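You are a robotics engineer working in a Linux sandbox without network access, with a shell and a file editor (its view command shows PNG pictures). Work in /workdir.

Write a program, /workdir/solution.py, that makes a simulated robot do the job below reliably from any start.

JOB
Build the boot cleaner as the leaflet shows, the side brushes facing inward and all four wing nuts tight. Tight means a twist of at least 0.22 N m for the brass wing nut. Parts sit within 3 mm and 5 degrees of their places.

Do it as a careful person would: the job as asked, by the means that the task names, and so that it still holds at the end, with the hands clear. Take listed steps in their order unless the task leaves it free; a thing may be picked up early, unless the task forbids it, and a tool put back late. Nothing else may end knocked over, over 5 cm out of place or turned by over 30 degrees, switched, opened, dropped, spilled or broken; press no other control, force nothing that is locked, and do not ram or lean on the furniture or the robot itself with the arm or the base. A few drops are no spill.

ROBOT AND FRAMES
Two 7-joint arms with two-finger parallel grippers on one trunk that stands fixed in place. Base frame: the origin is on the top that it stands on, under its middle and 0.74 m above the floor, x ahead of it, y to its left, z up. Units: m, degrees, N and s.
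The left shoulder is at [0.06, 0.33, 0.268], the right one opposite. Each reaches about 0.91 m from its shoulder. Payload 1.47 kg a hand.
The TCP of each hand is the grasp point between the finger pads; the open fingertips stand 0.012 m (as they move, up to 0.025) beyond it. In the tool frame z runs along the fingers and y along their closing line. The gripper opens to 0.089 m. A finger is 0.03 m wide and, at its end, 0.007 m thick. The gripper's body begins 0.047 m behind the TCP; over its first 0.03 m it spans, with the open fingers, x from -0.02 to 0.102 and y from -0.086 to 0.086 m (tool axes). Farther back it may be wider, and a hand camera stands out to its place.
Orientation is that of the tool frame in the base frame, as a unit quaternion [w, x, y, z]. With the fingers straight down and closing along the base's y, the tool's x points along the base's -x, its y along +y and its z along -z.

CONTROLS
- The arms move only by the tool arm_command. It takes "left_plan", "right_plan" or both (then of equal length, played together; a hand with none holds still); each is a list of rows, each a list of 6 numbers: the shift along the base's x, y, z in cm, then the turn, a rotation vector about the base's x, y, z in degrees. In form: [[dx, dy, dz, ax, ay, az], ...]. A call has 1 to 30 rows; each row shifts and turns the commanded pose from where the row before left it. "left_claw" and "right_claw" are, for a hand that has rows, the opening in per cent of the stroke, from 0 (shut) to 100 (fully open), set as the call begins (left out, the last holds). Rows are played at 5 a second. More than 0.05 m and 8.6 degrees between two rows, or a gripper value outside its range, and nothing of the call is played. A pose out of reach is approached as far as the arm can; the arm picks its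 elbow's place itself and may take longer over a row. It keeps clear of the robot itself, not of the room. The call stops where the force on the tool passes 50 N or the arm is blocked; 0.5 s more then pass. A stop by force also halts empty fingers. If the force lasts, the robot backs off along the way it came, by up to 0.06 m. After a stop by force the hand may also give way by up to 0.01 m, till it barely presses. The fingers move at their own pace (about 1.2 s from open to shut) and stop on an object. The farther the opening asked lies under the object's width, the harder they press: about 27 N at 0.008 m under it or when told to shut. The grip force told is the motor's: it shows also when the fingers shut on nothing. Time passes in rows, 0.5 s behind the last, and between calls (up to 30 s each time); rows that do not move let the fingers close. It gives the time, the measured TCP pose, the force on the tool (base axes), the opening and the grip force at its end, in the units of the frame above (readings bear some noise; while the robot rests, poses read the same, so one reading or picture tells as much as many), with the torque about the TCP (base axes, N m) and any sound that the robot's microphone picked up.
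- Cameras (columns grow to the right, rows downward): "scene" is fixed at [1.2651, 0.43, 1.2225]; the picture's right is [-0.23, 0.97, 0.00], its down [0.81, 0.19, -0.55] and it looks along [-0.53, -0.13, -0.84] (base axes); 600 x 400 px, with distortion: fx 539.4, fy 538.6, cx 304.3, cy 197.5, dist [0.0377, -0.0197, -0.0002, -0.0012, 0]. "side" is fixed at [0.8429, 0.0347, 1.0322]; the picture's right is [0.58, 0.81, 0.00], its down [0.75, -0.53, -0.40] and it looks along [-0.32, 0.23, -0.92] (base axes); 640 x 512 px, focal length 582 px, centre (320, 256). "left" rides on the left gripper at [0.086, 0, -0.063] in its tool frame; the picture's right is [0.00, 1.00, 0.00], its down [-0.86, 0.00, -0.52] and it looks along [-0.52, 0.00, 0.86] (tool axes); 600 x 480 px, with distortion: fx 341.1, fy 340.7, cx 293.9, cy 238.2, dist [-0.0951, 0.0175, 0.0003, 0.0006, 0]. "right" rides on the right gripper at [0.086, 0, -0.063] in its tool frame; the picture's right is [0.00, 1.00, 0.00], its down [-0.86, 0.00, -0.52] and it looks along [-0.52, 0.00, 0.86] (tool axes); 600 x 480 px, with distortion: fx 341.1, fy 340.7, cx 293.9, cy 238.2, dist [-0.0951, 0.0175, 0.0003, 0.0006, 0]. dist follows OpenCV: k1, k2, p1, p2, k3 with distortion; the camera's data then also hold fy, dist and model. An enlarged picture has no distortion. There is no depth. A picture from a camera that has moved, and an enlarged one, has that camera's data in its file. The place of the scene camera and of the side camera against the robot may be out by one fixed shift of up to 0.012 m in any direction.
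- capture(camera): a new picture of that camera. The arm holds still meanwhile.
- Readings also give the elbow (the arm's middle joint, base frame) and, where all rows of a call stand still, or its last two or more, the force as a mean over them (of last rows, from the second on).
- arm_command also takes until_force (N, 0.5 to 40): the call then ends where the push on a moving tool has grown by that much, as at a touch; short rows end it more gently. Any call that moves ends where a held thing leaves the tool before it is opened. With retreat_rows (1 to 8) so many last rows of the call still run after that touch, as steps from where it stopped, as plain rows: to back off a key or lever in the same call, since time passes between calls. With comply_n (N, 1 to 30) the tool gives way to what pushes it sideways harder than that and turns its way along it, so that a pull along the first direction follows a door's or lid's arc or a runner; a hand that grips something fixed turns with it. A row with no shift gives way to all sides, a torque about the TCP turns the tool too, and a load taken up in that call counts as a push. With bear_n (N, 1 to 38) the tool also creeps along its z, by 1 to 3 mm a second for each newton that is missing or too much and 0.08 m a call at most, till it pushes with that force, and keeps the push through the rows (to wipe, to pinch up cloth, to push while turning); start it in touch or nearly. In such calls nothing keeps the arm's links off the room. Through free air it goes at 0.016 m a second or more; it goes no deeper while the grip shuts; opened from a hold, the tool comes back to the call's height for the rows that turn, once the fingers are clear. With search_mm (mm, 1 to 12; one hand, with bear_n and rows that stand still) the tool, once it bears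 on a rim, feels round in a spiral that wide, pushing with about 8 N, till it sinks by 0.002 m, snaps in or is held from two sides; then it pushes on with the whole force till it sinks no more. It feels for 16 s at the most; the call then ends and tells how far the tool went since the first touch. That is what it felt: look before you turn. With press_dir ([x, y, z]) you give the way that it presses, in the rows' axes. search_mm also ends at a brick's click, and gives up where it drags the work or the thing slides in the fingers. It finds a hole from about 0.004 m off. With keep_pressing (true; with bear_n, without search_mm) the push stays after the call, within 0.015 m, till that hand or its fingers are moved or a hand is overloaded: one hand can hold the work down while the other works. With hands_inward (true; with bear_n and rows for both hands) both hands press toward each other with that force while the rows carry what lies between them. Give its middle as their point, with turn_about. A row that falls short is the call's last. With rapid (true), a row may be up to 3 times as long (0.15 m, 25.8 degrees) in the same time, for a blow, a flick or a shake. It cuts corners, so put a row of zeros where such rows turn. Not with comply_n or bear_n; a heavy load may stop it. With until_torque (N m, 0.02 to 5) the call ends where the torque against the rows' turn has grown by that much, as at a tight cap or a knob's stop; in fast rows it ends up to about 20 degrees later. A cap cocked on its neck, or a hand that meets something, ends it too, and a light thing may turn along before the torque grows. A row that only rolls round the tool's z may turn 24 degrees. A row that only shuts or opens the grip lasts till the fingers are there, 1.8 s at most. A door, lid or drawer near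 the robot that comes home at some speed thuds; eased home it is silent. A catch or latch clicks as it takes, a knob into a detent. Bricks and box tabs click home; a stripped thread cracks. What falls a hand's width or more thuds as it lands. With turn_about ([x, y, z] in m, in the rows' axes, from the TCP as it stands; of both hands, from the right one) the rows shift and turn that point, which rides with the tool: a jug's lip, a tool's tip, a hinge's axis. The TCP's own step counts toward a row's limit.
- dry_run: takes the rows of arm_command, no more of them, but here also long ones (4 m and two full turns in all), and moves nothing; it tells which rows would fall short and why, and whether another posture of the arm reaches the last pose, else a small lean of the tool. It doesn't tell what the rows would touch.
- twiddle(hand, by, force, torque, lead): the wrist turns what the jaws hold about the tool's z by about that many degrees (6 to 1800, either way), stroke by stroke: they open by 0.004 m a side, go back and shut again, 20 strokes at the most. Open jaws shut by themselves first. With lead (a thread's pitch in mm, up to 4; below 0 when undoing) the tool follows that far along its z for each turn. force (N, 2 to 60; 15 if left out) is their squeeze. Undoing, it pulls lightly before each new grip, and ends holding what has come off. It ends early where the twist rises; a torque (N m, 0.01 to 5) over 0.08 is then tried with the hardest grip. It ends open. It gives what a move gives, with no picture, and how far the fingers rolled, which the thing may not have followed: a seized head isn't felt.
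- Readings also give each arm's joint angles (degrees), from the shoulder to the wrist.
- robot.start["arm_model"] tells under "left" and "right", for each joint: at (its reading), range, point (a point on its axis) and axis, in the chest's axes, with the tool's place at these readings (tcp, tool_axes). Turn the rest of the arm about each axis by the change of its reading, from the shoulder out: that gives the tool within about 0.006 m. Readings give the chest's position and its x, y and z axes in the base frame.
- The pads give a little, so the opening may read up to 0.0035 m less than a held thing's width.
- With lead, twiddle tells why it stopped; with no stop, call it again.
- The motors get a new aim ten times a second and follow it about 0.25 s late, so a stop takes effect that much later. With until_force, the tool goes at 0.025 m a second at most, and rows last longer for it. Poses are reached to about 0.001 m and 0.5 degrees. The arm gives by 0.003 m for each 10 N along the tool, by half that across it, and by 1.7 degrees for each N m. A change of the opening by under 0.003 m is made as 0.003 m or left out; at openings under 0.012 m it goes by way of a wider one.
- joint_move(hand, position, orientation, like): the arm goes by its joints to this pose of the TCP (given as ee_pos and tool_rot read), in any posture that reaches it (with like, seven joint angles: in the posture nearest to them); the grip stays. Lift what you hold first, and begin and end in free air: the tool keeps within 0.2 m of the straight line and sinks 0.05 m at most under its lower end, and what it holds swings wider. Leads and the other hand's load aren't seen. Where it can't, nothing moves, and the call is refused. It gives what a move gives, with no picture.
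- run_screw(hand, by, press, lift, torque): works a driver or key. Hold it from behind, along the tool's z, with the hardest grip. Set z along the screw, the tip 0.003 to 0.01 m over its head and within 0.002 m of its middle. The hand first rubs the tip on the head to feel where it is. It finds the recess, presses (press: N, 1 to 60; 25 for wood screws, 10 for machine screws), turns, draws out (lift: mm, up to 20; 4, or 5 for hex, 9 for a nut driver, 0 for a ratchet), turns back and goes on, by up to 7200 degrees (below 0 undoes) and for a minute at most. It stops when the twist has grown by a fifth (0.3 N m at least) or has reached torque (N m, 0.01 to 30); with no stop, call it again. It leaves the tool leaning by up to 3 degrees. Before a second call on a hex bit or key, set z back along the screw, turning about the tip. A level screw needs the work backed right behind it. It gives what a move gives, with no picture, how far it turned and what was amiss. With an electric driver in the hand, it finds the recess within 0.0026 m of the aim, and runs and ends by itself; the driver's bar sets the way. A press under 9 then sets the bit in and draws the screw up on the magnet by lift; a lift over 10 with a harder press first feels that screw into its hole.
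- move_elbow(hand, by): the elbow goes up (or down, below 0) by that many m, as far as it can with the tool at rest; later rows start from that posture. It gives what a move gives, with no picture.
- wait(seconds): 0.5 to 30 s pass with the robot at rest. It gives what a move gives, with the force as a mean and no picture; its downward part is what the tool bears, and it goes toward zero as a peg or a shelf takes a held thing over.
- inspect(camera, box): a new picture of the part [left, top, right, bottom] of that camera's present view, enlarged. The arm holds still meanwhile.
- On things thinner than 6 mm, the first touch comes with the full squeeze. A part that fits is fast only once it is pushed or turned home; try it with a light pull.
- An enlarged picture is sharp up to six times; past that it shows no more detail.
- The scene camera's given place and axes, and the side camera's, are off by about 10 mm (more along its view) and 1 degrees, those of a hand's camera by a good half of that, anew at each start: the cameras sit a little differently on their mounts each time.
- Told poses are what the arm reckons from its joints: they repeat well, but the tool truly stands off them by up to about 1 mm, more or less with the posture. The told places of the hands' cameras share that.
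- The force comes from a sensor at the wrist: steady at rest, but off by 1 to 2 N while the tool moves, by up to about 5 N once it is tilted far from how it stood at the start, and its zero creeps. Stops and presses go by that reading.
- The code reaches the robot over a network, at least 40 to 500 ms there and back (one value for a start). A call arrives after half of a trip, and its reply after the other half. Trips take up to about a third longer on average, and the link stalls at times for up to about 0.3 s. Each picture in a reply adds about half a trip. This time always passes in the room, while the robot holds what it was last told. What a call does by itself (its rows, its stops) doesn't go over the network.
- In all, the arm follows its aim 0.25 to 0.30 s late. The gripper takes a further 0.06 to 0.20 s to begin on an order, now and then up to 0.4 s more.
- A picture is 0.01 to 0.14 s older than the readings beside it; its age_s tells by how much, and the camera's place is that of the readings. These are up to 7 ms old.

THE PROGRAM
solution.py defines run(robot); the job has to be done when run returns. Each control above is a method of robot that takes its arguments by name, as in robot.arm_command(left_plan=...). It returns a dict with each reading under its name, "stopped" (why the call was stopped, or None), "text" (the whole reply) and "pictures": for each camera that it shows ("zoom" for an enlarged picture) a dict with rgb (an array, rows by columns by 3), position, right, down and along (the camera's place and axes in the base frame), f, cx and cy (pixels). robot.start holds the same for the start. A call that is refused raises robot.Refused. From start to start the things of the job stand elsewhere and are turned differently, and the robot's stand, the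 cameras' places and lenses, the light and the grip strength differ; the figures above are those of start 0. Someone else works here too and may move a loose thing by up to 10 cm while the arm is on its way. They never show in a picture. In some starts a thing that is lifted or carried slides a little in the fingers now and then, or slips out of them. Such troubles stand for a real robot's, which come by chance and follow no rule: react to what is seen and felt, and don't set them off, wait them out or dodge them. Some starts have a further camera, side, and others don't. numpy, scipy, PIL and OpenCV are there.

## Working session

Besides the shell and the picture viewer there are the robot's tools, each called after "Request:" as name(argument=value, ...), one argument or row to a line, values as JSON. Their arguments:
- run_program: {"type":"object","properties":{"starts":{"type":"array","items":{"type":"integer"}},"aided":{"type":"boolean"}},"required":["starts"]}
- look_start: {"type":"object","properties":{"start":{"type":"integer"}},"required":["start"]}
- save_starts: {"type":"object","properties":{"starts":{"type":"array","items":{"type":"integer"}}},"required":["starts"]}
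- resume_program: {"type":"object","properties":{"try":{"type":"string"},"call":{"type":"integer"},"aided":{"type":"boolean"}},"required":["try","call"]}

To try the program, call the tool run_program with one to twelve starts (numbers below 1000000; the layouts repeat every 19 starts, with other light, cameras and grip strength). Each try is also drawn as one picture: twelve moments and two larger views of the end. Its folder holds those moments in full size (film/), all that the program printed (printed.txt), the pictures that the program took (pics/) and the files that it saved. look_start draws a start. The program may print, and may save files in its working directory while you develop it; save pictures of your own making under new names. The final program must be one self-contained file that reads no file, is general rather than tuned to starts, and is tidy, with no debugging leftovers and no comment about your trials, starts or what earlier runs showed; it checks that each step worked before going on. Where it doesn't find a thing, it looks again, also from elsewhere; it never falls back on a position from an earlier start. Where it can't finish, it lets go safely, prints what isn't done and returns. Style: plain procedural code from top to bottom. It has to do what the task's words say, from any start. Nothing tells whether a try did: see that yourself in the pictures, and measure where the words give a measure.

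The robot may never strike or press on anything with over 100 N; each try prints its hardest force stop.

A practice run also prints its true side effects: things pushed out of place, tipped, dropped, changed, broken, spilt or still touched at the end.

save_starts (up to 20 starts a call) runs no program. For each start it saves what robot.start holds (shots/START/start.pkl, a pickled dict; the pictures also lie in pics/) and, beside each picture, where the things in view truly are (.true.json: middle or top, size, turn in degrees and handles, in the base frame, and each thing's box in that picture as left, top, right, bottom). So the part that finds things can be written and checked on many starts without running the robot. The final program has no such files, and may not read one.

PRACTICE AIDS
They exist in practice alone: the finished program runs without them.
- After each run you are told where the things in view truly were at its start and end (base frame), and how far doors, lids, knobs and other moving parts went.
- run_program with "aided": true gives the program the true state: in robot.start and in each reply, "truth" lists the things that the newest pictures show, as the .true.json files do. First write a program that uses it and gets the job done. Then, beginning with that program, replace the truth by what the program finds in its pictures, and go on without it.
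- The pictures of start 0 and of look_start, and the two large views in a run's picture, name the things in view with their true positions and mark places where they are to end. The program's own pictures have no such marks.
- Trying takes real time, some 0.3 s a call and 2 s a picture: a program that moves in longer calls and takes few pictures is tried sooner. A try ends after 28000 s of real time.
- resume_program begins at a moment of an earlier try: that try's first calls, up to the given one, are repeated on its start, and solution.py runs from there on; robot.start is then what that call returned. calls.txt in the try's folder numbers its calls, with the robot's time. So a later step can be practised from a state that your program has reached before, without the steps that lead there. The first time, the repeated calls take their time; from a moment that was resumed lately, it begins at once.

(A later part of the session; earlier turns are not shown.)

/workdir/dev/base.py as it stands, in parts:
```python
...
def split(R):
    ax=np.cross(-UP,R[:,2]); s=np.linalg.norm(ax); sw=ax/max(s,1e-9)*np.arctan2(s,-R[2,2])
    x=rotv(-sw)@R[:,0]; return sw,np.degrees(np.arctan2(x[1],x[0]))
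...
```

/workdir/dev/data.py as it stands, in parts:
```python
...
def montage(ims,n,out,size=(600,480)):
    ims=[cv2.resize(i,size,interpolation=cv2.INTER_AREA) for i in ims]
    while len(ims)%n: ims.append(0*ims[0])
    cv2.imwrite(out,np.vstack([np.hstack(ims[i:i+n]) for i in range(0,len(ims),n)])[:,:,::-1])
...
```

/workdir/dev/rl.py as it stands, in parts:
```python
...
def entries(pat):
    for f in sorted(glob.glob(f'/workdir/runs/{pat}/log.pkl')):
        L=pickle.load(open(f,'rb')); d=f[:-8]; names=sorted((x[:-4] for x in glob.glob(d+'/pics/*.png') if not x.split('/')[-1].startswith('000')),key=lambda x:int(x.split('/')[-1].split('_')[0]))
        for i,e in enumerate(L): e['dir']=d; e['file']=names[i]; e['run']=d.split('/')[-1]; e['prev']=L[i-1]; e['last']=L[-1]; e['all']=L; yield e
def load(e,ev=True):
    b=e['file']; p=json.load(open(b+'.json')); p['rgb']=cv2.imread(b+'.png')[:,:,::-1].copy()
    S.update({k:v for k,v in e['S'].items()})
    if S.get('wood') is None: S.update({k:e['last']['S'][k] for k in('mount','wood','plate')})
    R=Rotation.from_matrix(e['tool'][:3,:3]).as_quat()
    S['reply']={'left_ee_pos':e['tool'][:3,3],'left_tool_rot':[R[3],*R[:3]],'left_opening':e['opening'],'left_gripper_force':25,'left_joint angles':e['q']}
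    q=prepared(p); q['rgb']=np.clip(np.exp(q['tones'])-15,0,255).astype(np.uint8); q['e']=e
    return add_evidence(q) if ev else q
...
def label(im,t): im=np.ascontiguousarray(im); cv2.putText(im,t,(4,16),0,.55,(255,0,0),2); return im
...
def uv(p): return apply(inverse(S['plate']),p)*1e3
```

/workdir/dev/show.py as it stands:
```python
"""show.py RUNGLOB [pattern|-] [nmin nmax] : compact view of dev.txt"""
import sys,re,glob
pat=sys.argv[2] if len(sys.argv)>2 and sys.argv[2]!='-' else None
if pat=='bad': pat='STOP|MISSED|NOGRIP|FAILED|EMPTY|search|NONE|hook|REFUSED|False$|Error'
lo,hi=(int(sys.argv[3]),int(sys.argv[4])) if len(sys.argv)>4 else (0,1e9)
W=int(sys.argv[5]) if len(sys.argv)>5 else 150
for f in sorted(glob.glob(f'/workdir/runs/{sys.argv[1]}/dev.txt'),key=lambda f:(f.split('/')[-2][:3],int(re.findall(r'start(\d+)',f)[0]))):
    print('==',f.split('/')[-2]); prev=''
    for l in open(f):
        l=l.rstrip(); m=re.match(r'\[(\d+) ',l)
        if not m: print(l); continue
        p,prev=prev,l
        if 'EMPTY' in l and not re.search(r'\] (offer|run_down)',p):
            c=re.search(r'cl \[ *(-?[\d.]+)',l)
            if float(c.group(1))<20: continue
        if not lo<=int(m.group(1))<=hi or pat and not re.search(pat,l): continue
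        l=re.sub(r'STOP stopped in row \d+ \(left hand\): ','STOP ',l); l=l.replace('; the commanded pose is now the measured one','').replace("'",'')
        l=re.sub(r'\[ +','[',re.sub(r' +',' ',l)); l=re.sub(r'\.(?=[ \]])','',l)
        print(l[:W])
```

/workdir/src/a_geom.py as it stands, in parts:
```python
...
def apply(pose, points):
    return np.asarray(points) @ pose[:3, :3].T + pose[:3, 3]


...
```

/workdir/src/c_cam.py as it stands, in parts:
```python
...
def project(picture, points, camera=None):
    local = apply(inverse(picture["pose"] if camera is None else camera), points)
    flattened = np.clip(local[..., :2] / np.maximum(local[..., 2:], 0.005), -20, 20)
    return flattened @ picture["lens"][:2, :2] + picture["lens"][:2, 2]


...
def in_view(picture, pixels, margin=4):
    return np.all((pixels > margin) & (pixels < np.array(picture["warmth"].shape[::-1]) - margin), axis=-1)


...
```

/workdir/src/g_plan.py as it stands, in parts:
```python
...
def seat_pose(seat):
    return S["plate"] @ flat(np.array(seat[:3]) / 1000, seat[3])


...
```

```bash
cd /workdir && python - <<'E'
import sys; sys.path.insert(0,'/workdir/dev')
from rl import *
E=list(entries('056_start301')); sel=[e for e in E if e['n']==298]
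best=[]
for e in E:
    if e['n']>420 and e['cam']=='left':
        p=load(e,False); c=apply(seat_pose((-118,50,0,0)),[0,0,0.025])
        if in_view(p,project(p,c[None]),40).all() and uv(p['pose'][:3,3])[0]<-190: best.append(e)
sel+=best[-2:]
montage([label(load(e,False)['rgb'],str(e['n'])) for e in sel],3,'/workdir/tmp/s301.png')
E
```

```text
(no output)
```

View /workdir/tmp/s301.png

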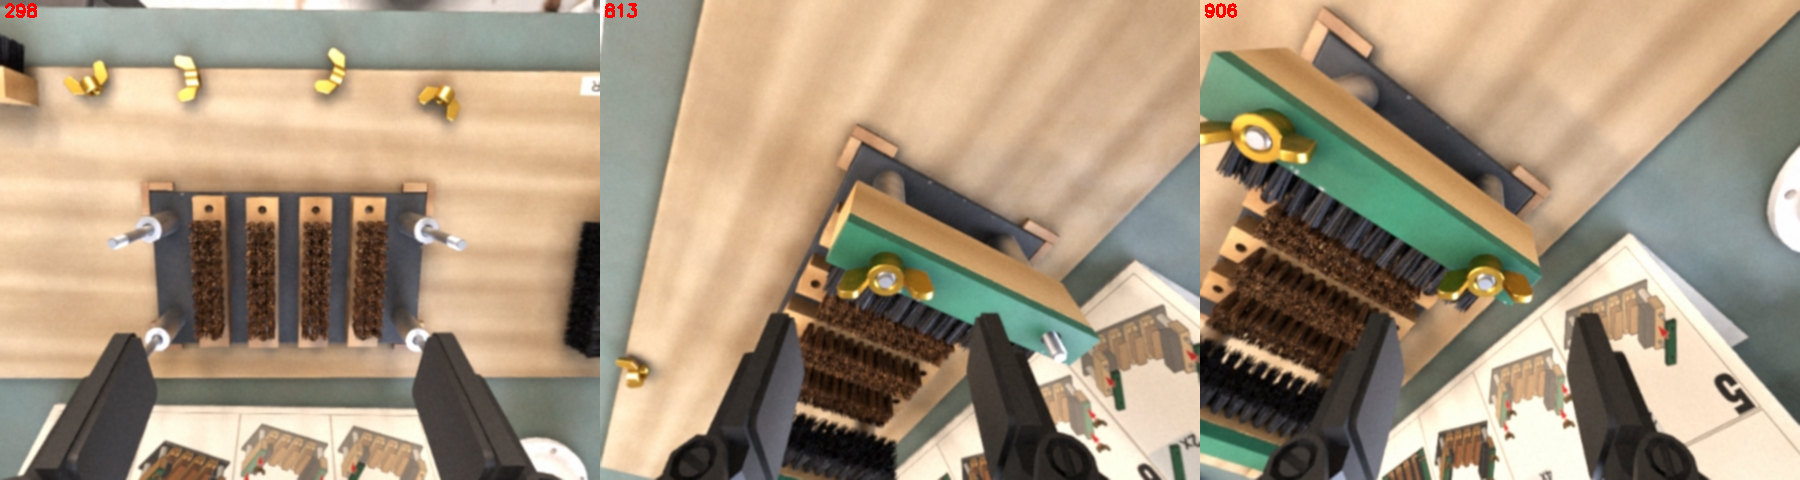

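Request:
run_program(
  starts=[312,313,314,315,316,317,318,331,335,7777,64021,555123],
)

```text
start 312: the program ran to its end; ended at 1693 s after 948 calls; force stops 0; side effects: none; picture: runs/057_start312/film.png
truly, at the start (base frame, m): sole brush middle [0.385, 0.223, 0.03], turned 45.0 degrees; sole brush middle [0.342, 0.179, 0.03], turned 45.0 degrees; sole brush middle [0.654, 0.491, 0.03], turned 45.0 degrees; sole brush middle [0.698, 0.535, 0.03], turned 45.0 degrees; side brush middle [0.291, 0.128, 0.029], turned 45.0 degrees; top rail middle [0.243, 0.08, 0.021], turned 45.0 degrees; side brush middle [0.675, 0.637, 0.029], turned -136.0 degrees; top rail middle [0.797, 0.634, 0.021], turned 45.0 degrees; spacer sleeve middle [0.682, 0.31, 0.034], turned 109.0 degrees; spacer sleeve middle [0.397, 0.08, 0.034], turned 27.0 degrees; spacer sleeve middle [0.744, 0.372, 0.034], turned -29.0 degrees; spacer sleeve middle [0.796, 0.488, 0.034], turned -49.0 degrees; brass wing nut middle [0.377, -0.012, 0.017], turned 2.0 degrees; brass wing nut middle [0.753, 0.313, 0.017], turned -17.0 degrees; brass wing nut middle [0.714, 0.258, 0.017], turned -58.0 degrees; brass wing nut middle [0.826, 0.37, 0.017], turned 105.0 degrees
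truly, at the end (base frame, m): sole brush middle [0.513, 0.328, 0.038], turned 45.0 degrees; sole brush middle [0.478, 0.293, 0.038], turned 45.0 degrees; sole brush middle [0.548, 0.364, 0.038], turned 45.0 degrees; sole brush middle [0.584, 0.4, 0.038], turned 45.0 degrees; side brush middle [0.458, 0.272, 0.087], turned 45.0 degrees; top rail middle [0.448, 0.263, 0.111], turned 45.0 degrees; side brush middle [0.605, 0.42, 0.087], turned -135.0 degrees; top rail middle [0.614, 0.43, 0.111], turned -135.0 degrees; spacer sleeve middle [0.65, 0.394, 0.042], turned 145.0 degrees; spacer sleeve middle [0.483, 0.228, 0.042], turned 113.0 degrees; spacer sleeve middle [0.579, 0.465, 0.042], turned -4.0 degrees; spacer sleeve middle [0.412, 0.299, 0.042], turned -33.0 degrees; brass wing nut middle [0.579, 0.465, 0.126], turned 176.0 degrees; brass wing nut middle [0.412, 0.298, 0.126], turned 156.0 degrees; brass wing nut middle [0.482, 0.228, 0.126], turned 140.0 degrees; brass wing nut middle [0.649, 0.394, 0.126], turned -19.0 degrees
The boot cleaner is built and its wing nuts are tight.

start 313: the program ran to its end; ended at 1477 s after 918 calls; force stops 0; side effects: none; picture: runs/057_start313/film.png
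truly, at the start (base frame, m): sole brush middle [0.385, 0.223, 0.03], turned 45.0 degrees; sole brush middle [0.342, 0.179, 0.03], turned 45.0 degrees; sole brush middle [0.654, 0.491, 0.03], turned 45.0 degrees; sole brush middle [0.698, 0.535, 0.03], turned 45.0 degrees; side brush middle [0.31, 0.12, 0.029], turned 51.0 degrees; top rail middle [0.243, 0.08, 0.021], turned 45.0 degrees; side brush middle [0.749, 0.586, 0.029], turned -135.0 degrees; top rail middle [0.797, 0.634, 0.021], turned 45.0 degrees; spacer sleeve middle [0.443, 0.107, 0.034], turned -66.0 degrees; spacer sleeve middle [0.4, 0.019, 0.034], turned -23.0 degrees; spacer sleeve middle [0.733, 0.408, 0.034], turned -69.0 degrees; spacer sleeve middle [0.792, 0.438, 0.034], turned 45.0 degrees; brass wing nut middle [0.772, 0.376, 0.017], turned -156.0 degrees; brass wing nut middle [0.742, 0.289, 0.017], turned 54.0 degrees; brass wing nut middle [0.463, 0.035, 0.017], turned -62.0 degrees; brass wing nut middle [0.648, 0.206, 0.017], turned -37.0 degrees
truly, at the end (base frame, m): sole brush middle [0.513, 0.329, 0.038], turned 45.0 degrees; sole brush middle [0.478, 0.294, 0.038], turned 45.0 degrees; sole brush middle [0.549, 0.365, 0.038], turned 45.0 degrees; sole brush middle [0.584, 0.4, 0.038], turned 45.0 degrees; side brush middle [0.458, 0.273, 0.087], turned 45.0 degrees; top rail middle [0.447, 0.263, 0.111], turned 45.0 degrees; side brush middle [0.605, 0.42, 0.087], turned -135.0 degrees; top rail middle [0.615, 0.431, 0.111], turned -135.0 degrees; spacer sleeve middle [0.482, 0.228, 0.042], turned -72.0 degrees; spacer sleeve middle [0.412, 0.298, 0.042], turned -61.0 degrees; spacer sleeve middle [0.649, 0.395, 0.042], turned -26.0 degrees; spacer sleeve middle [0.579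, 0.466, 0.042], turned 66.0 degrees; brass wing nut middle [0.579, 0.466, 0.126], turned 170.0 degrees; brass wing nut middle [0.412, 0.299, 0.126], turned 158.0 degrees; brass wing nut middle [0.649, 0.395, 0.126], turned 165.0 degrees; brass wing nut middle [0.482, 0.228, 0.126], turned 147.0 degrees
The boot cleaner is built and its wing nuts are tight.

start 314: the program ran to its end; ended at 1680 s after 972 calls; force stops 0; side effects: none; picture: runs/057_start314/film.png
truly, at the start (base frame, m): sole brush middle [0.385, 0.223, 0.03], turned 45.0 degrees; sole brush middle [0.342, 0.179, 0.03], turned 45.0 degrees; sole brush middle [0.654, 0.491, 0.03], turned 45.0 degrees; sole brush middle [0.698, 0.535, 0.03], turned 45.0 degrees; side brush middle [0.291, 0.128, 0.029], turned 45.0 degrees; top rail middle [0.243, 0.08, 0.021], turned 45.0 degrees; side brush middle [0.749, 0.586, 0.029], turned -135.0 degrees; top rail middle [0.797, 0.634, 0.021], turned 45.0 degrees; spacer sleeve middle [0.404, 0.041, 0.034], turned -149.0 degrees; spacer sleeve middle [0.44, 0.115, 0.034], turned 97.0 degrees; spacer sleeve middle [0.681, 0.343, 0.034], turned 162.0 degrees; spacer sleeve middle [0.766, 0.442, 0.034], turned 125.0 degrees; brass wing nut middle [0.67, 0.274, 0.017], turned 12.0 degrees; brass wing nut middle [0.535, 0.129, 0.017], turned 24.0 degrees; brass wing nut middle [0.841, 0.464, 0.017], turned -58.0 degrees; brass wing nut middle [0.749, 0.302, 0.017], turned -152.0 degrees
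truly, at the end (base frame, m): sole brush middle [0.512, 0.33, 0.038], turned 45.0 degrees; sole brush middle [0.477, 0.294, 0.038], turned 45.0 degrees; sole brush middle [0.547, 0.365, 0.038], turned 45.0 degrees; sole brush middle [0.583, 0.4, 0.038], turned 45.0 degrees; side brush middle [0.457, 0.274, 0.087], turned 45.0 degrees; top rail middle [0.447, 0.263, 0.111], turned 45.0 degrees; side brush middle [0.604, 0.421, 0.087], turned -135.0 degrees; top rail middle [0.614, 0.43, 0.111], turned -135.0 degrees; spacer sleeve middle [0.411, 0.298, 0.042], turned -81.0 degrees; spacer sleeve middle [0.482, 0.228, 0.042], turned 93.0 degrees; spacer sleeve middle [0.649, 0.394, 0.042], turned 160.0 degrees; spacer sleeve middle [0.578, 0.466, 0.042], turned 62.0 degrees; brass wing nut middle [0.482, 0.228, 0.126], turned -36.0 degrees; brass wing nut middle [0.411, 0.299, 0.126], turned 147.0 degrees; brass wing nut middle [0.578, 0.466, 0.126], turned -6.0 degrees; brass wing nut middle [0.649, 0.395, 0.126], turned 164.0 degrees
The boot cleaner is built and its wing nuts are tight.

start 315: the program ran to its end; ended at 1474 s after 927 calls; force stops 0; side effects: none; picture: runs/057_start315/film.png
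truly, at the start (base frame, m): sole brush middle [0.375, 0.18, 0.03], turned 37.0 degrees; sole brush middle [0.271, 0.179, 0.03], turned 45.0 degrees; sole brush middle [0.583, 0.491, 0.03], turned 45.0 degrees; sole brush middle [0.627, 0.535, 0.03], turned 45.0 degrees; side brush middle [0.22, 0.128, 0.029], turned 45.0 degrees; top rail middle [0.172, 0.08, 0.021], turned 45.0 degrees; side brush middle [0.678, 0.586, 0.029], turned -135.0 degrees; top rail middle [0.726, 0.634, 0.021], turned 45.0 degrees; spacer sleeve middle [0.47, 0.175, 0.034], turned -123.0 degrees; spacer sleeve middle [0.324, 0.024, 0.034], turned 5.0 degrees; spacer sleeve middle [0.653, 0.397, 0.034], turned 50.0 degrees; spacer sleeve middle [0.539, 0.247, 0.034], turned -60.0 degrees; brass wing nut middle [0.427, 0.061, 0.017], turned -135.0 degrees; brass wing nut middle [0.258, -0.002, 0.017], turned -140.0 degrees; brass wing nut middle [0.616, 0.28, 0.017], turned 35.0 degrees; brass wing nut middle [0.705, 0.328, 0.017], turned -17.0 degrees
truly, at the end (base frame, m): sole brush middle [0.443, 0.328, 0.038], turned 45.0 degrees; sole brush middle [0.408, 0.293, 0.038], turned 45.0 degrees; sole brush middle [0.478, 0.363, 0.038], turned 45.0 degrees; sole brush middle [0.514, 0.399, 0.038], turned 45.0 degrees; side brush middle [0.387, 0.273, 0.087], turned 45.0 degrees; top rail middle [0.377, 0.263, 0.111], turned 45.0 degrees; side brush middle [0.535, 0.42, 0.087], turned -135.0 degrees; top rail middle [0.544, 0.43, 0.111], turned 45.0 degrees; spacer sleeve middle [0.342, 0.298, 0.042], turned -88.0 degrees; spacer sleeve middle [0.509, 0.465, 0.042], turned 61.0 degrees; spacer sleeve middle [0.579, 0.395, 0.042], turned 48.0 degrees; spacer sleeve middle [0.412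, 0.228, 0.042], turned -73.0 degrees; brass wing nut middle [0.411, 0.228, 0.126], turned 142.0 degrees; brass wing nut middle [0.341, 0.298, 0.126], turned 150.0 degrees; brass wing nut middle [0.579, 0.394, 0.126], turned 167.0 degrees; brass wing nut middle [0.508, 0.465, 0.126], turned 172.0 degrees
The boot cleaner is built and its wing nuts are tight.

start 316: the program ran to its end; ended at 2539 s after 1432 calls; force stops 0; side effects: none; picture: runs/057_start316/film.png
truly, at the start (base frame, m): sole brush middle [0.397, 0.184, 0.03], turned -134.0 degrees; sole brush middle [0.342, 0.179, 0.03], turned 45.0 degrees; sole brush middle [0.654, 0.491, 0.03], turned 45.0 degrees; sole brush middle [0.698, 0.535, 0.03], turned 45.0 degrees; side brush middle [0.291, 0.128, 0.029], turned 45.0 degrees; top rail middle [0.243, 0.08, 0.021], turned 45.0 degrees; side brush middle [0.825, 0.504, 0.029], turned -133.0 degrees; top rail middle [0.797, 0.634, 0.021], turned 45.0 degrees; spacer sleeve middle [0.54, 0.199, 0.034], turned -64.0 degrees; spacer sleeve middle [0.599, 0.241, 0.034], turned 22.0 degrees; spacer sleeve middle [0.716, 0.362, 0.034], turned -167.0 degrees; spacer sleeve middle [0.68, 0.325, 0.034], turned -46.0 degrees; brass wing nut middle [0.609, 0.169, 0.017], turned 94.0 degrees; brass wing nut middle [0.424, 0.005, 0.017], turned -171.0 degrees; brass wing nut middle [0.794, 0.363, 0.017], turned -147.0 degrees; brass wing nut middle [0.697, 0.225, 0.009], turned 169.0 degrees
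truly, at the end (base frame, m): sole brush middle [0.584, 0.398, 0.038], turned -135.0 degrees; sole brush middle [0.479, 0.293, 0.038], turned 45.0 degrees; sole brush middle [0.514, 0.328, 0.038], turned -135.0 degrees; sole brush middle [0.55, 0.363, 0.038], turned 45.0 degrees; side brush middle [0.458, 0.272, 0.087], turned 45.0 degrees; top rail middle [0.448, 0.262, 0.111], turned 45.0 degrees; side brush middle [0.606, 0.419, 0.087], turned -135.0 degrees; top rail middle [0.616, 0.429, 0.111], turned -135.0 degrees; spacer sleeve middle [0.413, 0.298, 0.042], turned -21.0 degrees; spacer sleeve middle [0.483, 0.227, 0.042], turned 0.0 degrees; spacer sleeve middle [0.58, 0.465, 0.042], turned -104.0 degrees; spacer sleeve middle [0.651, 0.394, 0.042], turned -52.0 degrees; brass wing nut middle [0.483, 0.227, 0.126], turned 136.0 degrees; brass wing nut middle [0.579, 0.465, 0.126], turned 167.0 degrees; brass wing nut middle [0.65, 0.394, 0.126], turned 167.0 degrees; brass wing nut middle [0.412, 0.298, 0.126], turned 156.0 degrees
The boot cleaner is built and its wing nuts are tight.

start 317: the program ran to its end; ended at 1580 s after 1004 calls; force stops 0; side effects: none; picture: runs/057_start317/film.png
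truly, at the start (base frame, m): sole brush middle [0.423, 0.177, 0.03], turned -127.0 degrees; sole brush middle [0.342, 0.179, 0.03], turned 45.0 degrees; sole brush middle [0.654, 0.491, 0.03], turned 45.0 degrees; sole brush middle [0.698, 0.535, 0.03], turned 45.0 degrees; side brush middle [0.291, 0.128, 0.029], turned 45.0 degrees; top rail middle [0.243, 0.08, 0.021], turned 45.0 degrees; side brush middle [0.749, 0.586, 0.029], turned -135.0 degrees; top rail middle [0.797, 0.634, 0.021], turned 45.0 degrees; spacer sleeve middle [0.577, 0.197, 0.034], turned 100.0 degrees; spacer sleeve middle [0.401, 0.07, 0.034], turned 78.0 degrees; spacer sleeve middle [0.663, 0.322, 0.034], turned 107.0 degrees; spacer sleeve middle [0.792, 0.438, 0.034], turned 45.0 degrees; brass wing nut middle [0.628, 0.229, 0.017], turned 120.0 degrees; brass wing nut middle [0.365, -0.007, 0.017], turned -45.0 degrees; brass wing nut middle [0.724, 0.315, 0.017], turned 69.0 degrees; brass wing nut middle [0.584, 0.101, 0.011], turned -114.0 degrees
truly, at the end (base frame, m): sole brush middle [0.514, 0.328, 0.038], turned -135.0 degrees; sole brush middle [0.478, 0.292, 0.038], turned 45.0 degrees; sole brush middle [0.549, 0.364, 0.038], turned 45.0 degrees; sole brush middle [0.584, 0.399, 0.038], turned 45.0 degrees; side brush middle [0.458, 0.272, 0.087], turned 45.0 degrees; top rail middle [0.448, 0.262, 0.111], turned 45.0 degrees; side brush middle [0.605, 0.419, 0.087], turned -135.0 degrees; top rail middle [0.615, 0.429, 0.111], turned -135.0 degrees; spacer sleeve middle [0.483, 0.227, 0.042], turned 16.0 degrees; spacer sleeve middle [0.413, 0.298, 0.042], turned 147.0 degrees; spacer sleeve middle [0.649, 0.395, 0.042], turned 119.0 degrees; spacer sleeve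 middle [0.579, 0.465, 0.042], turned -58.0 degrees; brass wing nut middle [0.483, 0.227, 0.126], turned 146.0 degrees; brass wing nut middle [0.579, 0.465, 0.126], turned 178.0 degrees; brass wing nut middle [0.412, 0.298, 0.126], turned -30.0 degrees; brass wing nut middle [0.65, 0.394, 0.126], turned -16.0 degrees
The boot cleaner is built and its wing nuts are tight.

start 318: the program ran to its end; ended at 1869 s after 967 calls; force stops 0; side effects: none; picture: runs/057_start318/film.png
truly, at the start (base frame, m): sole brush middle [0.315, 0.223, 0.03], turned 45.0 degrees; sole brush middle [0.271, 0.179, 0.03], turned 45.0 degrees; sole brush middle [0.583, 0.491, 0.03], turned 45.0 degrees; sole brush middle [0.627, 0.535, 0.03], turned 45.0 degrees; side brush middle [0.22, 0.128, 0.029], turned 45.0 degrees; top rail middle [0.172, 0.08, 0.021], turned 45.0 degrees; side brush middle [0.678, 0.586, 0.029], turned -135.0 degrees; top rail middle [0.726, 0.634, 0.021], turned 45.0 degrees; spacer sleeve middle [0.433, 0.165, 0.034], turned 66.0 degrees; spacer sleeve middle [0.353, 0.087, 0.034], turned 152.0 degrees; spacer sleeve middle [0.679, 0.396, 0.034], turned 45.0 degrees; spacer sleeve middle [0.721, 0.465, 0.034], turned -144.0 degrees; brass wing nut middle [0.386, 0.0, 0.017], turned 177.0 degrees; brass wing nut middle [0.27, -0.004, 0.017], turned -49.0 degrees; brass wing nut middle [0.618, 0.255, 0.017], turned 115.0 degrees; brass wing nut middle [0.786, 0.53, 0.017], turned 168.0 degrees
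truly, at the end (base frame, m): sole brush middle [0.442, 0.328, 0.038], turned 45.0 degrees; sole brush middle [0.407, 0.294, 0.038], turned 45.0 degrees; sole brush middle [0.477, 0.364, 0.038], turned 45.0 degrees; sole brush middle [0.513, 0.399, 0.038], turned 45.0 degrees; side brush middle [0.387, 0.273, 0.087], turned 45.0 degrees; top rail middle [0.377, 0.262, 0.111], turned 45.0 degrees; side brush middle [0.534, 0.42, 0.087], turned -135.0 degrees; top rail middle [0.544, 0.43, 0.111], turned 45.0 degrees; spacer sleeve middle [0.411, 0.227, 0.042], turned 60.0 degrees; spacer sleeve middle [0.341, 0.298, 0.042], turned -144.0 degrees; spacer sleeve middle [0.579, 0.394, 0.042], turned 80.0 degrees; spacer sleeve middle [0.508, 0.465, 0.042], turned -95.0 degrees; brass wing nut middle [0.412, 0.228, 0.126], turned 145.0 degrees; brass wing nut middle [0.341, 0.298, 0.126], turned 156.0 degrees; brass wing nut middle [0.578, 0.394, 0.126], turned 166.0 degrees; brass wing nut middle [0.508, 0.465, 0.126], turned -23.0 degrees
The boot cleaner is built and its wing nuts are tight.

start 331: the program ran to its end; ended at 1542 s after 948 calls; force stops 0; side effects: none; picture: runs/057_start331/film.png
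truly, at the start (base frame, m): sole brush middle [0.385, 0.223, 0.03], turned 45.0 degrees; sole brush middle [0.342, 0.179, 0.03], turned 45.0 degrees; sole brush middle [0.654, 0.491, 0.03], turned 45.0 degrees; sole brush middle [0.698, 0.535, 0.03], turned 45.0 degrees; side brush middle [0.291, 0.128, 0.029], turned 45.0 degrees; top rail middle [0.243, 0.08, 0.021], turned 45.0 degrees; side brush middle [0.675, 0.637, 0.029], turned -136.0 degrees; top rail middle [0.797, 0.634, 0.021], turned 45.0 degrees; spacer sleeve middle [0.682, 0.31, 0.034], turned 109.0 degrees; spacer sleeve middle [0.397, 0.08, 0.034], turned 27.0 degrees; spacer sleeve middle [0.744, 0.372, 0.034], turned -29.0 degrees; spacer sleeve middle [0.796, 0.488, 0.034], turned -49.0 degrees; brass wing nut middle [0.377, -0.012, 0.017], turned 2.0 degrees; brass wing nut middle [0.753, 0.313, 0.017], turned -17.0 degrees; brass wing nut middle [0.714, 0.258, 0.017], turned -58.0 degrees; brass wing nut middle [0.826, 0.37, 0.017], turned 105.0 degrees
truly, at the end (base frame, m): sole brush middle [0.514, 0.33, 0.038], turned 45.0 degrees; sole brush middle [0.479, 0.294, 0.038], turned 45.0 degrees; sole brush middle [0.549, 0.364, 0.038], turned 45.0 degrees; sole brush middle [0.585, 0.4, 0.038], turned 45.0 degrees; side brush middle [0.458, 0.273, 0.087], turned 45.0 degrees; top rail middle [0.448, 0.263, 0.111], turned 45.0 degrees; side brush middle [0.606, 0.42, 0.087], turned -135.0 degrees; top rail middle [0.616, 0.43, 0.111], turned -135.0 degrees; spacer sleeve middle [0.651, 0.395, 0.042], turned 151.0 degrees; spacer sleeve middle [0.482, 0.228, 0.042], turned 15.0 degrees; spacer sleeve middle [0.58, 0.465, 0.042], turned 5.0 degrees; spacer sleeve middle [0.412,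 0.299, 0.042], turned -27.0 degrees; brass wing nut middle [0.579, 0.465, 0.126], turned 174.0 degrees; brass wing nut middle [0.412, 0.299, 0.126], turned 98.0 degrees; brass wing nut middle [0.483, 0.228, 0.126], turned 143.0 degrees; brass wing nut middle [0.65, 0.394, 0.126], turned -174.0 degrees
The boot cleaner is built and its wing nuts are tight.

start 335: the program ran to its end; ended at 2057 s after 1047 calls; force stops 0; side effects: none; picture: runs/057_start335/film.png
truly, at the start (base frame, m): sole brush middle [0.397, 0.184, 0.03], turned -134.0 degrees; sole brush middle [0.342, 0.179, 0.03], turned 45.0 degrees; sole brush middle [0.654, 0.491, 0.03], turned 45.0 degrees; sole brush middle [0.698, 0.535, 0.03], turned 45.0 degrees; side brush middle [0.291, 0.128, 0.029], turned 45.0 degrees; top rail middle [0.243, 0.08, 0.021], turned 45.0 degrees; side brush middle [0.825, 0.504, 0.029], turned -133.0 degrees; top rail middle [0.797, 0.634, 0.021], turned 45.0 degrees; spacer sleeve middle [0.54, 0.199, 0.034], turned -65.0 degrees; spacer sleeve middle [0.599, 0.241, 0.034], turned 22.0 degrees; spacer sleeve middle [0.716, 0.362, 0.034], turned -167.0 degrees; spacer sleeve middle [0.68, 0.325, 0.034], turned -46.0 degrees; brass wing nut middle [0.609, 0.169, 0.017], turned 94.0 degrees; brass wing nut middle [0.424, 0.005, 0.017], turned -171.0 degrees; brass wing nut middle [0.794, 0.363, 0.017], turned -147.0 degrees; brass wing nut middle [0.697, 0.225, 0.009], turned 169.0 degrees
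truly, at the end (base frame, m): sole brush middle [0.512, 0.329, 0.038], turned -135.0 degrees; sole brush middle [0.477, 0.294, 0.038], turned 45.0 degrees; sole brush middle [0.549, 0.365, 0.038], turned 45.0 degrees; sole brush middle [0.583, 0.399, 0.038], turned 45.0 degrees; side brush middle [0.457, 0.273, 0.087], turned 45.0 degrees; top rail middle [0.448, 0.263, 0.111], turned 45.0 degrees; side brush middle [0.604, 0.421, 0.087], turned -135.0 degrees; top rail middle [0.615, 0.43, 0.111], turned 45.0 degrees; spacer sleeve middle [0.411, 0.299, 0.042], turned -20.0 degrees; spacer sleeve middle [0.483, 0.228, 0.042], turned 2.0 degrees; spacer sleeve middle [0.579, 0.465, 0.042], turned -103.0 degrees; spacer sleeve middle [0.65, 0.395, 0.042], turned -67.0 degrees; brass wing nut middle [0.482, 0.228, 0.126], turned 145.0 degrees; brass wing nut middle [0.579, 0.465, 0.126], turned 175.0 degrees; brass wing nut middle [0.649, 0.395, 0.126], turned 162.0 degrees; brass wing nut middle [0.411, 0.299, 0.126], turned 153.0 degrees
The boot cleaner is built and its wing nuts are tight.

start 7777: the program ran to its end; ended at 1481 s after 922 calls; force stops 0; side effects: none; picture: runs/057_start7777/film.png
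truly, at the start (base frame, m): sole brush middle [0.279, 0.187, 0.03], turned 45.0 degrees; sole brush middle [0.235, 0.144, 0.03], turned 45.0 degrees; sole brush middle [0.548, 0.456, 0.03], turned 45.0 degrees; sole brush middle [0.592, 0.5, 0.03], turned 45.0 degrees; side brush middle [0.185, 0.093, 0.029], turned 45.0 degrees; top rail middle [0.136, 0.045, 0.021], turned 45.0 degrees; side brush middle [0.643, 0.551, 0.029], turned -135.0 degrees; top rail middle [0.691, 0.599, 0.021], turned 45.0 degrees; spacer sleeve middle [0.39, 0.107, 0.034], turned -46.0 degrees; spacer sleeve middle [0.51, 0.203, 0.034], turned -59.0 degrees; spacer sleeve middle [0.636, 0.388, 0.034], turned -62.0 degrees; spacer sleeve middle [0.686, 0.403, 0.034], turned 45.0 degrees; brass wing nut middle [0.57, 0.187, 0.017], turned -179.0 degrees; brass wing nut middle [0.467, 0.132, 0.017], turned 133.0 degrees; brass wing nut middle [0.714, 0.441, 0.017], turned 161.0 degrees; brass wing nut middle [0.643, 0.262, 0.017], turned 149.0 degrees
truly, at the end (base frame, m): sole brush middle [0.408, 0.293, 0.038], turned 44.0 degrees; sole brush middle [0.373, 0.258, 0.038], turned 45.0 degrees; sole brush middle [0.444, 0.329, 0.038], turned 45.0 degrees; sole brush middle [0.479, 0.364, 0.038], turned 45.0 degrees; side brush middle [0.352, 0.238, 0.087], turned 45.0 degrees; top rail middle [0.342, 0.228, 0.111], turned 45.0 degrees; side brush middle [0.5, 0.385, 0.087], turned -135.0 degrees; top rail middle [0.51, 0.395, 0.111], turned 45.0 degrees; spacer sleeve middle [0.306, 0.264, 0.042], turned -1.0 degrees; spacer sleeve middle [0.376, 0.193, 0.042], turned -121.0 degrees; spacer sleeve middle [0.544, 0.36, 0.042], turned -57.0 degrees; spacer sleeve middle [0.473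, 0.43, 0.042], turned 25.0 degrees; brass wing nut middle [0.544, 0.359, 0.126], turned 162.0 degrees; brass wing nut middle [0.377, 0.193, 0.126], turned 118.0 degrees; brass wing nut middle [0.306, 0.264, 0.126], turned 132.0 degrees; brass wing nut middle [0.473, 0.43, 0.126], turned 176.0 degrees
The boot cleaner is built and its wing nuts are tight.

start 64021: the program ran to its end; ended at 1685 s after 1048 calls; force stops 0; side effects: none; picture: runs/057_start64021/film.png
truly, at the start (base frame, m): sole brush middle [0.385, 0.223, 0.03], turned 45.0 degrees; sole brush middle [0.342, 0.179, 0.03], turned 45.0 degrees; sole brush middle [0.654, 0.491, 0.03], turned 45.0 degrees; sole brush middle [0.698, 0.535, 0.03], turned 45.0 degrees; side brush middle [0.291, 0.128, 0.029], turned 45.0 degrees; top rail middle [0.243, 0.08, 0.021], turned 45.0 degrees; side brush middle [0.749, 0.586, 0.029], turned -135.0 degrees; top rail middle [0.797, 0.634, 0.021], turned 45.0 degrees; spacer sleeve middle [0.404, 0.041, 0.034], turned -149.0 degrees; spacer sleeve middle [0.44, 0.115, 0.034], turned 97.0 degrees; spacer sleeve middle [0.681, 0.343, 0.034], turned 162.0 degrees; spacer sleeve middle [0.766, 0.442, 0.034], turned 125.0 degrees; brass wing nut middle [0.67, 0.274, 0.017], turned 12.0 degrees; brass wing nut middle [0.535, 0.129, 0.017], turned 24.0 degrees; brass wing nut middle [0.841, 0.464, 0.017], turned -58.0 degrees; brass wing nut middle [0.749, 0.302, 0.017], turned -152.0 degrees
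truly, at the end (base frame, m): sole brush middle [0.514, 0.33, 0.038], turned 45.0 degrees; sole brush middle [0.479, 0.294, 0.038], turned 45.0 degrees; sole brush middle [0.584, 0.401, 0.038], turned -135.0 degrees; sole brush middle [0.549, 0.365, 0.038], turned 45.0 degrees; side brush middle [0.457, 0.273, 0.087], turned 45.0 degrees; top rail middle [0.615, 0.431, 0.111], turned 45.0 degrees; side brush middle [0.605, 0.421, 0.087], turned -135.0 degrees; top rail middle [0.447, 0.263, 0.111], turned 45.0 degrees; spacer sleeve middle [0.412, 0.299, 0.042], turned -90.0 degrees; spacer sleeve middle [0.482, 0.228, 0.042], turned 91.0 degrees; spacer sleeve middle [0.649, 0.396, 0.042], turned -165.0 degrees; spacer sleeve middle [0.578, 0.467, 0.042], turned 159.0 degrees; brass wing nut middle [0.482, 0.228, 0.126], turned -32.0 degrees; brass wing nut middle [0.412, 0.299, 0.126], turned -31.0 degrees; brass wing nut middle [0.578, 0.466, 0.126], turned -10.0 degrees; brass wing nut middle [0.649, 0.395, 0.126], turned -16.0 degrees
The boot cleaner is built and its wing nuts are tight.

start 555123: the program ran to its end; ended at 1438 s after 895 calls; force stops 0; side effects: none; picture: runs/057_start555123/film.png
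truly, at the start (base frame, m): sole brush middle [0.315, 0.223, 0.03], turned 45.0 degrees; sole brush middle [0.271, 0.179, 0.03], turned 45.0 degrees; sole brush middle [0.583, 0.491, 0.03], turned 45.0 degrees; sole brush middle [0.627, 0.535, 0.03], turned 45.0 degrees; side brush middle [0.22, 0.128, 0.029], turned 45.0 degrees; top rail middle [0.172, 0.08, 0.021], turned 45.0 degrees; side brush middle [0.678, 0.586, 0.029], turned -135.0 degrees; top rail middle [0.726, 0.634, 0.021], turned 45.0 degrees; spacer sleeve middle [0.532, 0.223, 0.034], turned -149.0 degrees; spacer sleeve middle [0.368, 0.06, 0.034], turned 0.0 degrees; spacer sleeve middle [0.6, 0.308, 0.034], turned 87.0 degrees; spacer sleeve middle [0.707, 0.472, 0.034], turned 39.0 degrees; brass wing nut middle [0.667, 0.29, 0.017], turned 155.0 degrees; brass wing nut middle [0.618, 0.243, 0.017], turned -153.0 degrees; brass wing nut middle [0.706, 0.348, 0.017], turned 13.0 degrees; brass wing nut middle [0.479, 0.101, 0.017], turned -141.0 degrees
truly, at the end (base frame, m): sole brush middle [0.44, 0.329, 0.038], turned 45.0 degrees; sole brush middle [0.406, 0.294, 0.038], turned 45.0 degrees; sole brush middle [0.477, 0.364, 0.038], turned 45.0 degrees; sole brush middle [0.512, 0.399, 0.038], turned 45.0 degrees; side brush middle [0.386, 0.273, 0.087], turned 45.0 degrees; top rail middle [0.376, 0.263, 0.111], turned 45.0 degrees; side brush middle [0.533, 0.42, 0.087], turned -135.0 degrees; top rail middle [0.543, 0.429, 0.111], turned 45.0 degrees; spacer sleeve middle [0.411, 0.227, 0.042], turned 167.0 degrees; spacer sleeve middle [0.34, 0.298, 0.042], turned 77.0 degrees; spacer sleeve middle [0.578, 0.394, 0.042], turned 89.0 degrees; spacer sleeve middle [0.507,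 0.466, 0.042], turned -58.0 degrees; brass wing nut middle [0.507, 0.465, 0.126], turned 173.0 degrees; brass wing nut middle [0.578, 0.394, 0.126], turned 166.0 degrees; brass wing nut middle [0.411, 0.228, 0.126], turned 140.0 degrees; brass wing nut middle [0.34, 0.299, 0.126], turned 137.0 degrees
The boot cleaner is built and its wing nuts are tight.
```

```bash
cd /workdir && md5sum solution.py runs/057_start316/solution.py && python - <<'E'
from PIL import Image, ImageDraw
import glob,os
fs=sorted(glob.glob('/workdir/runs/057_start316/pics/*_left.png'), key=lambda f:int(os.path.basename(f).split('_')[0]))
print(len(fs)); fs=fs[7:]
W,H=160,128; C=12
im=Image.new('RGB',(W*C,H*(-(-len(fs)//C))))
for i,f in enumerate(fs):
    t=Image.open(f).convert('RGB').resize((W,H)); ImageDraw.Draw(t).text((4,4),os.path.basename(f).split('_')[0],fill=(255,0,0)); im.paste(t,((i%C)*W,(i//C)*H))
im.save('/workdir/tmp/m316.png')
E
python dev/show.py '056_*' 'the held thing left' | awk '/==/{n=$2} /left the tool/{c[n]++;t++} END{for(k in c) m++; print t" slips in "m" tries"}'
```

```text
eda22d2bc053c618eb235aca86c8da7c  solution.py
eda22d2bc053c618eb235aca86c8da7c  runs/057_start316/solution.py
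148
24 slips in 8 tries
```

View /workdir/tmp/m316.png

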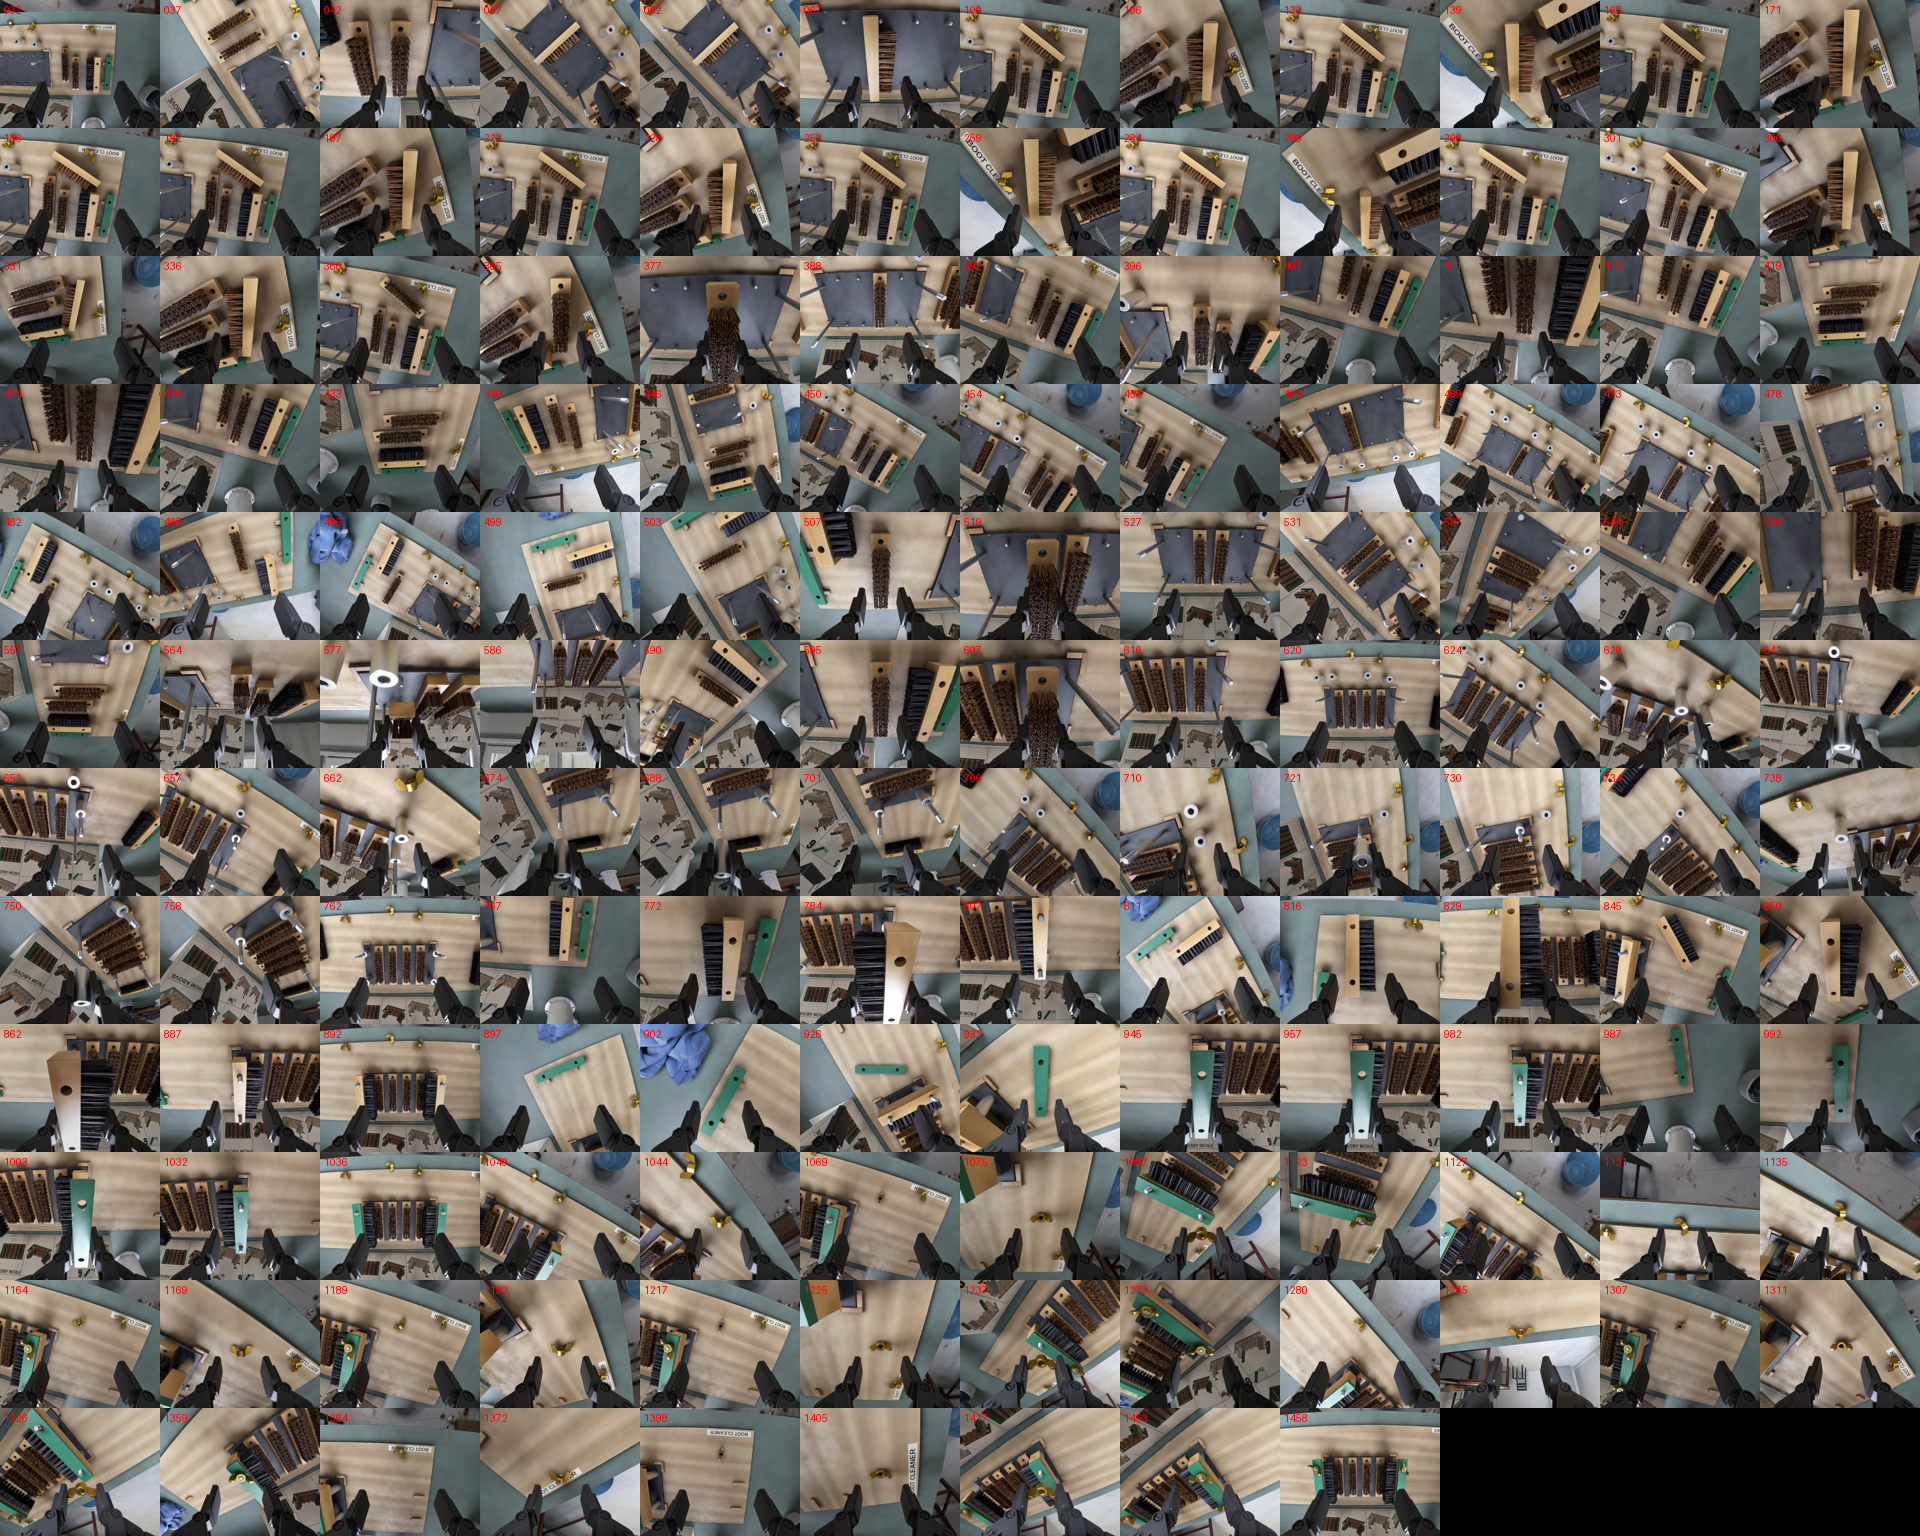

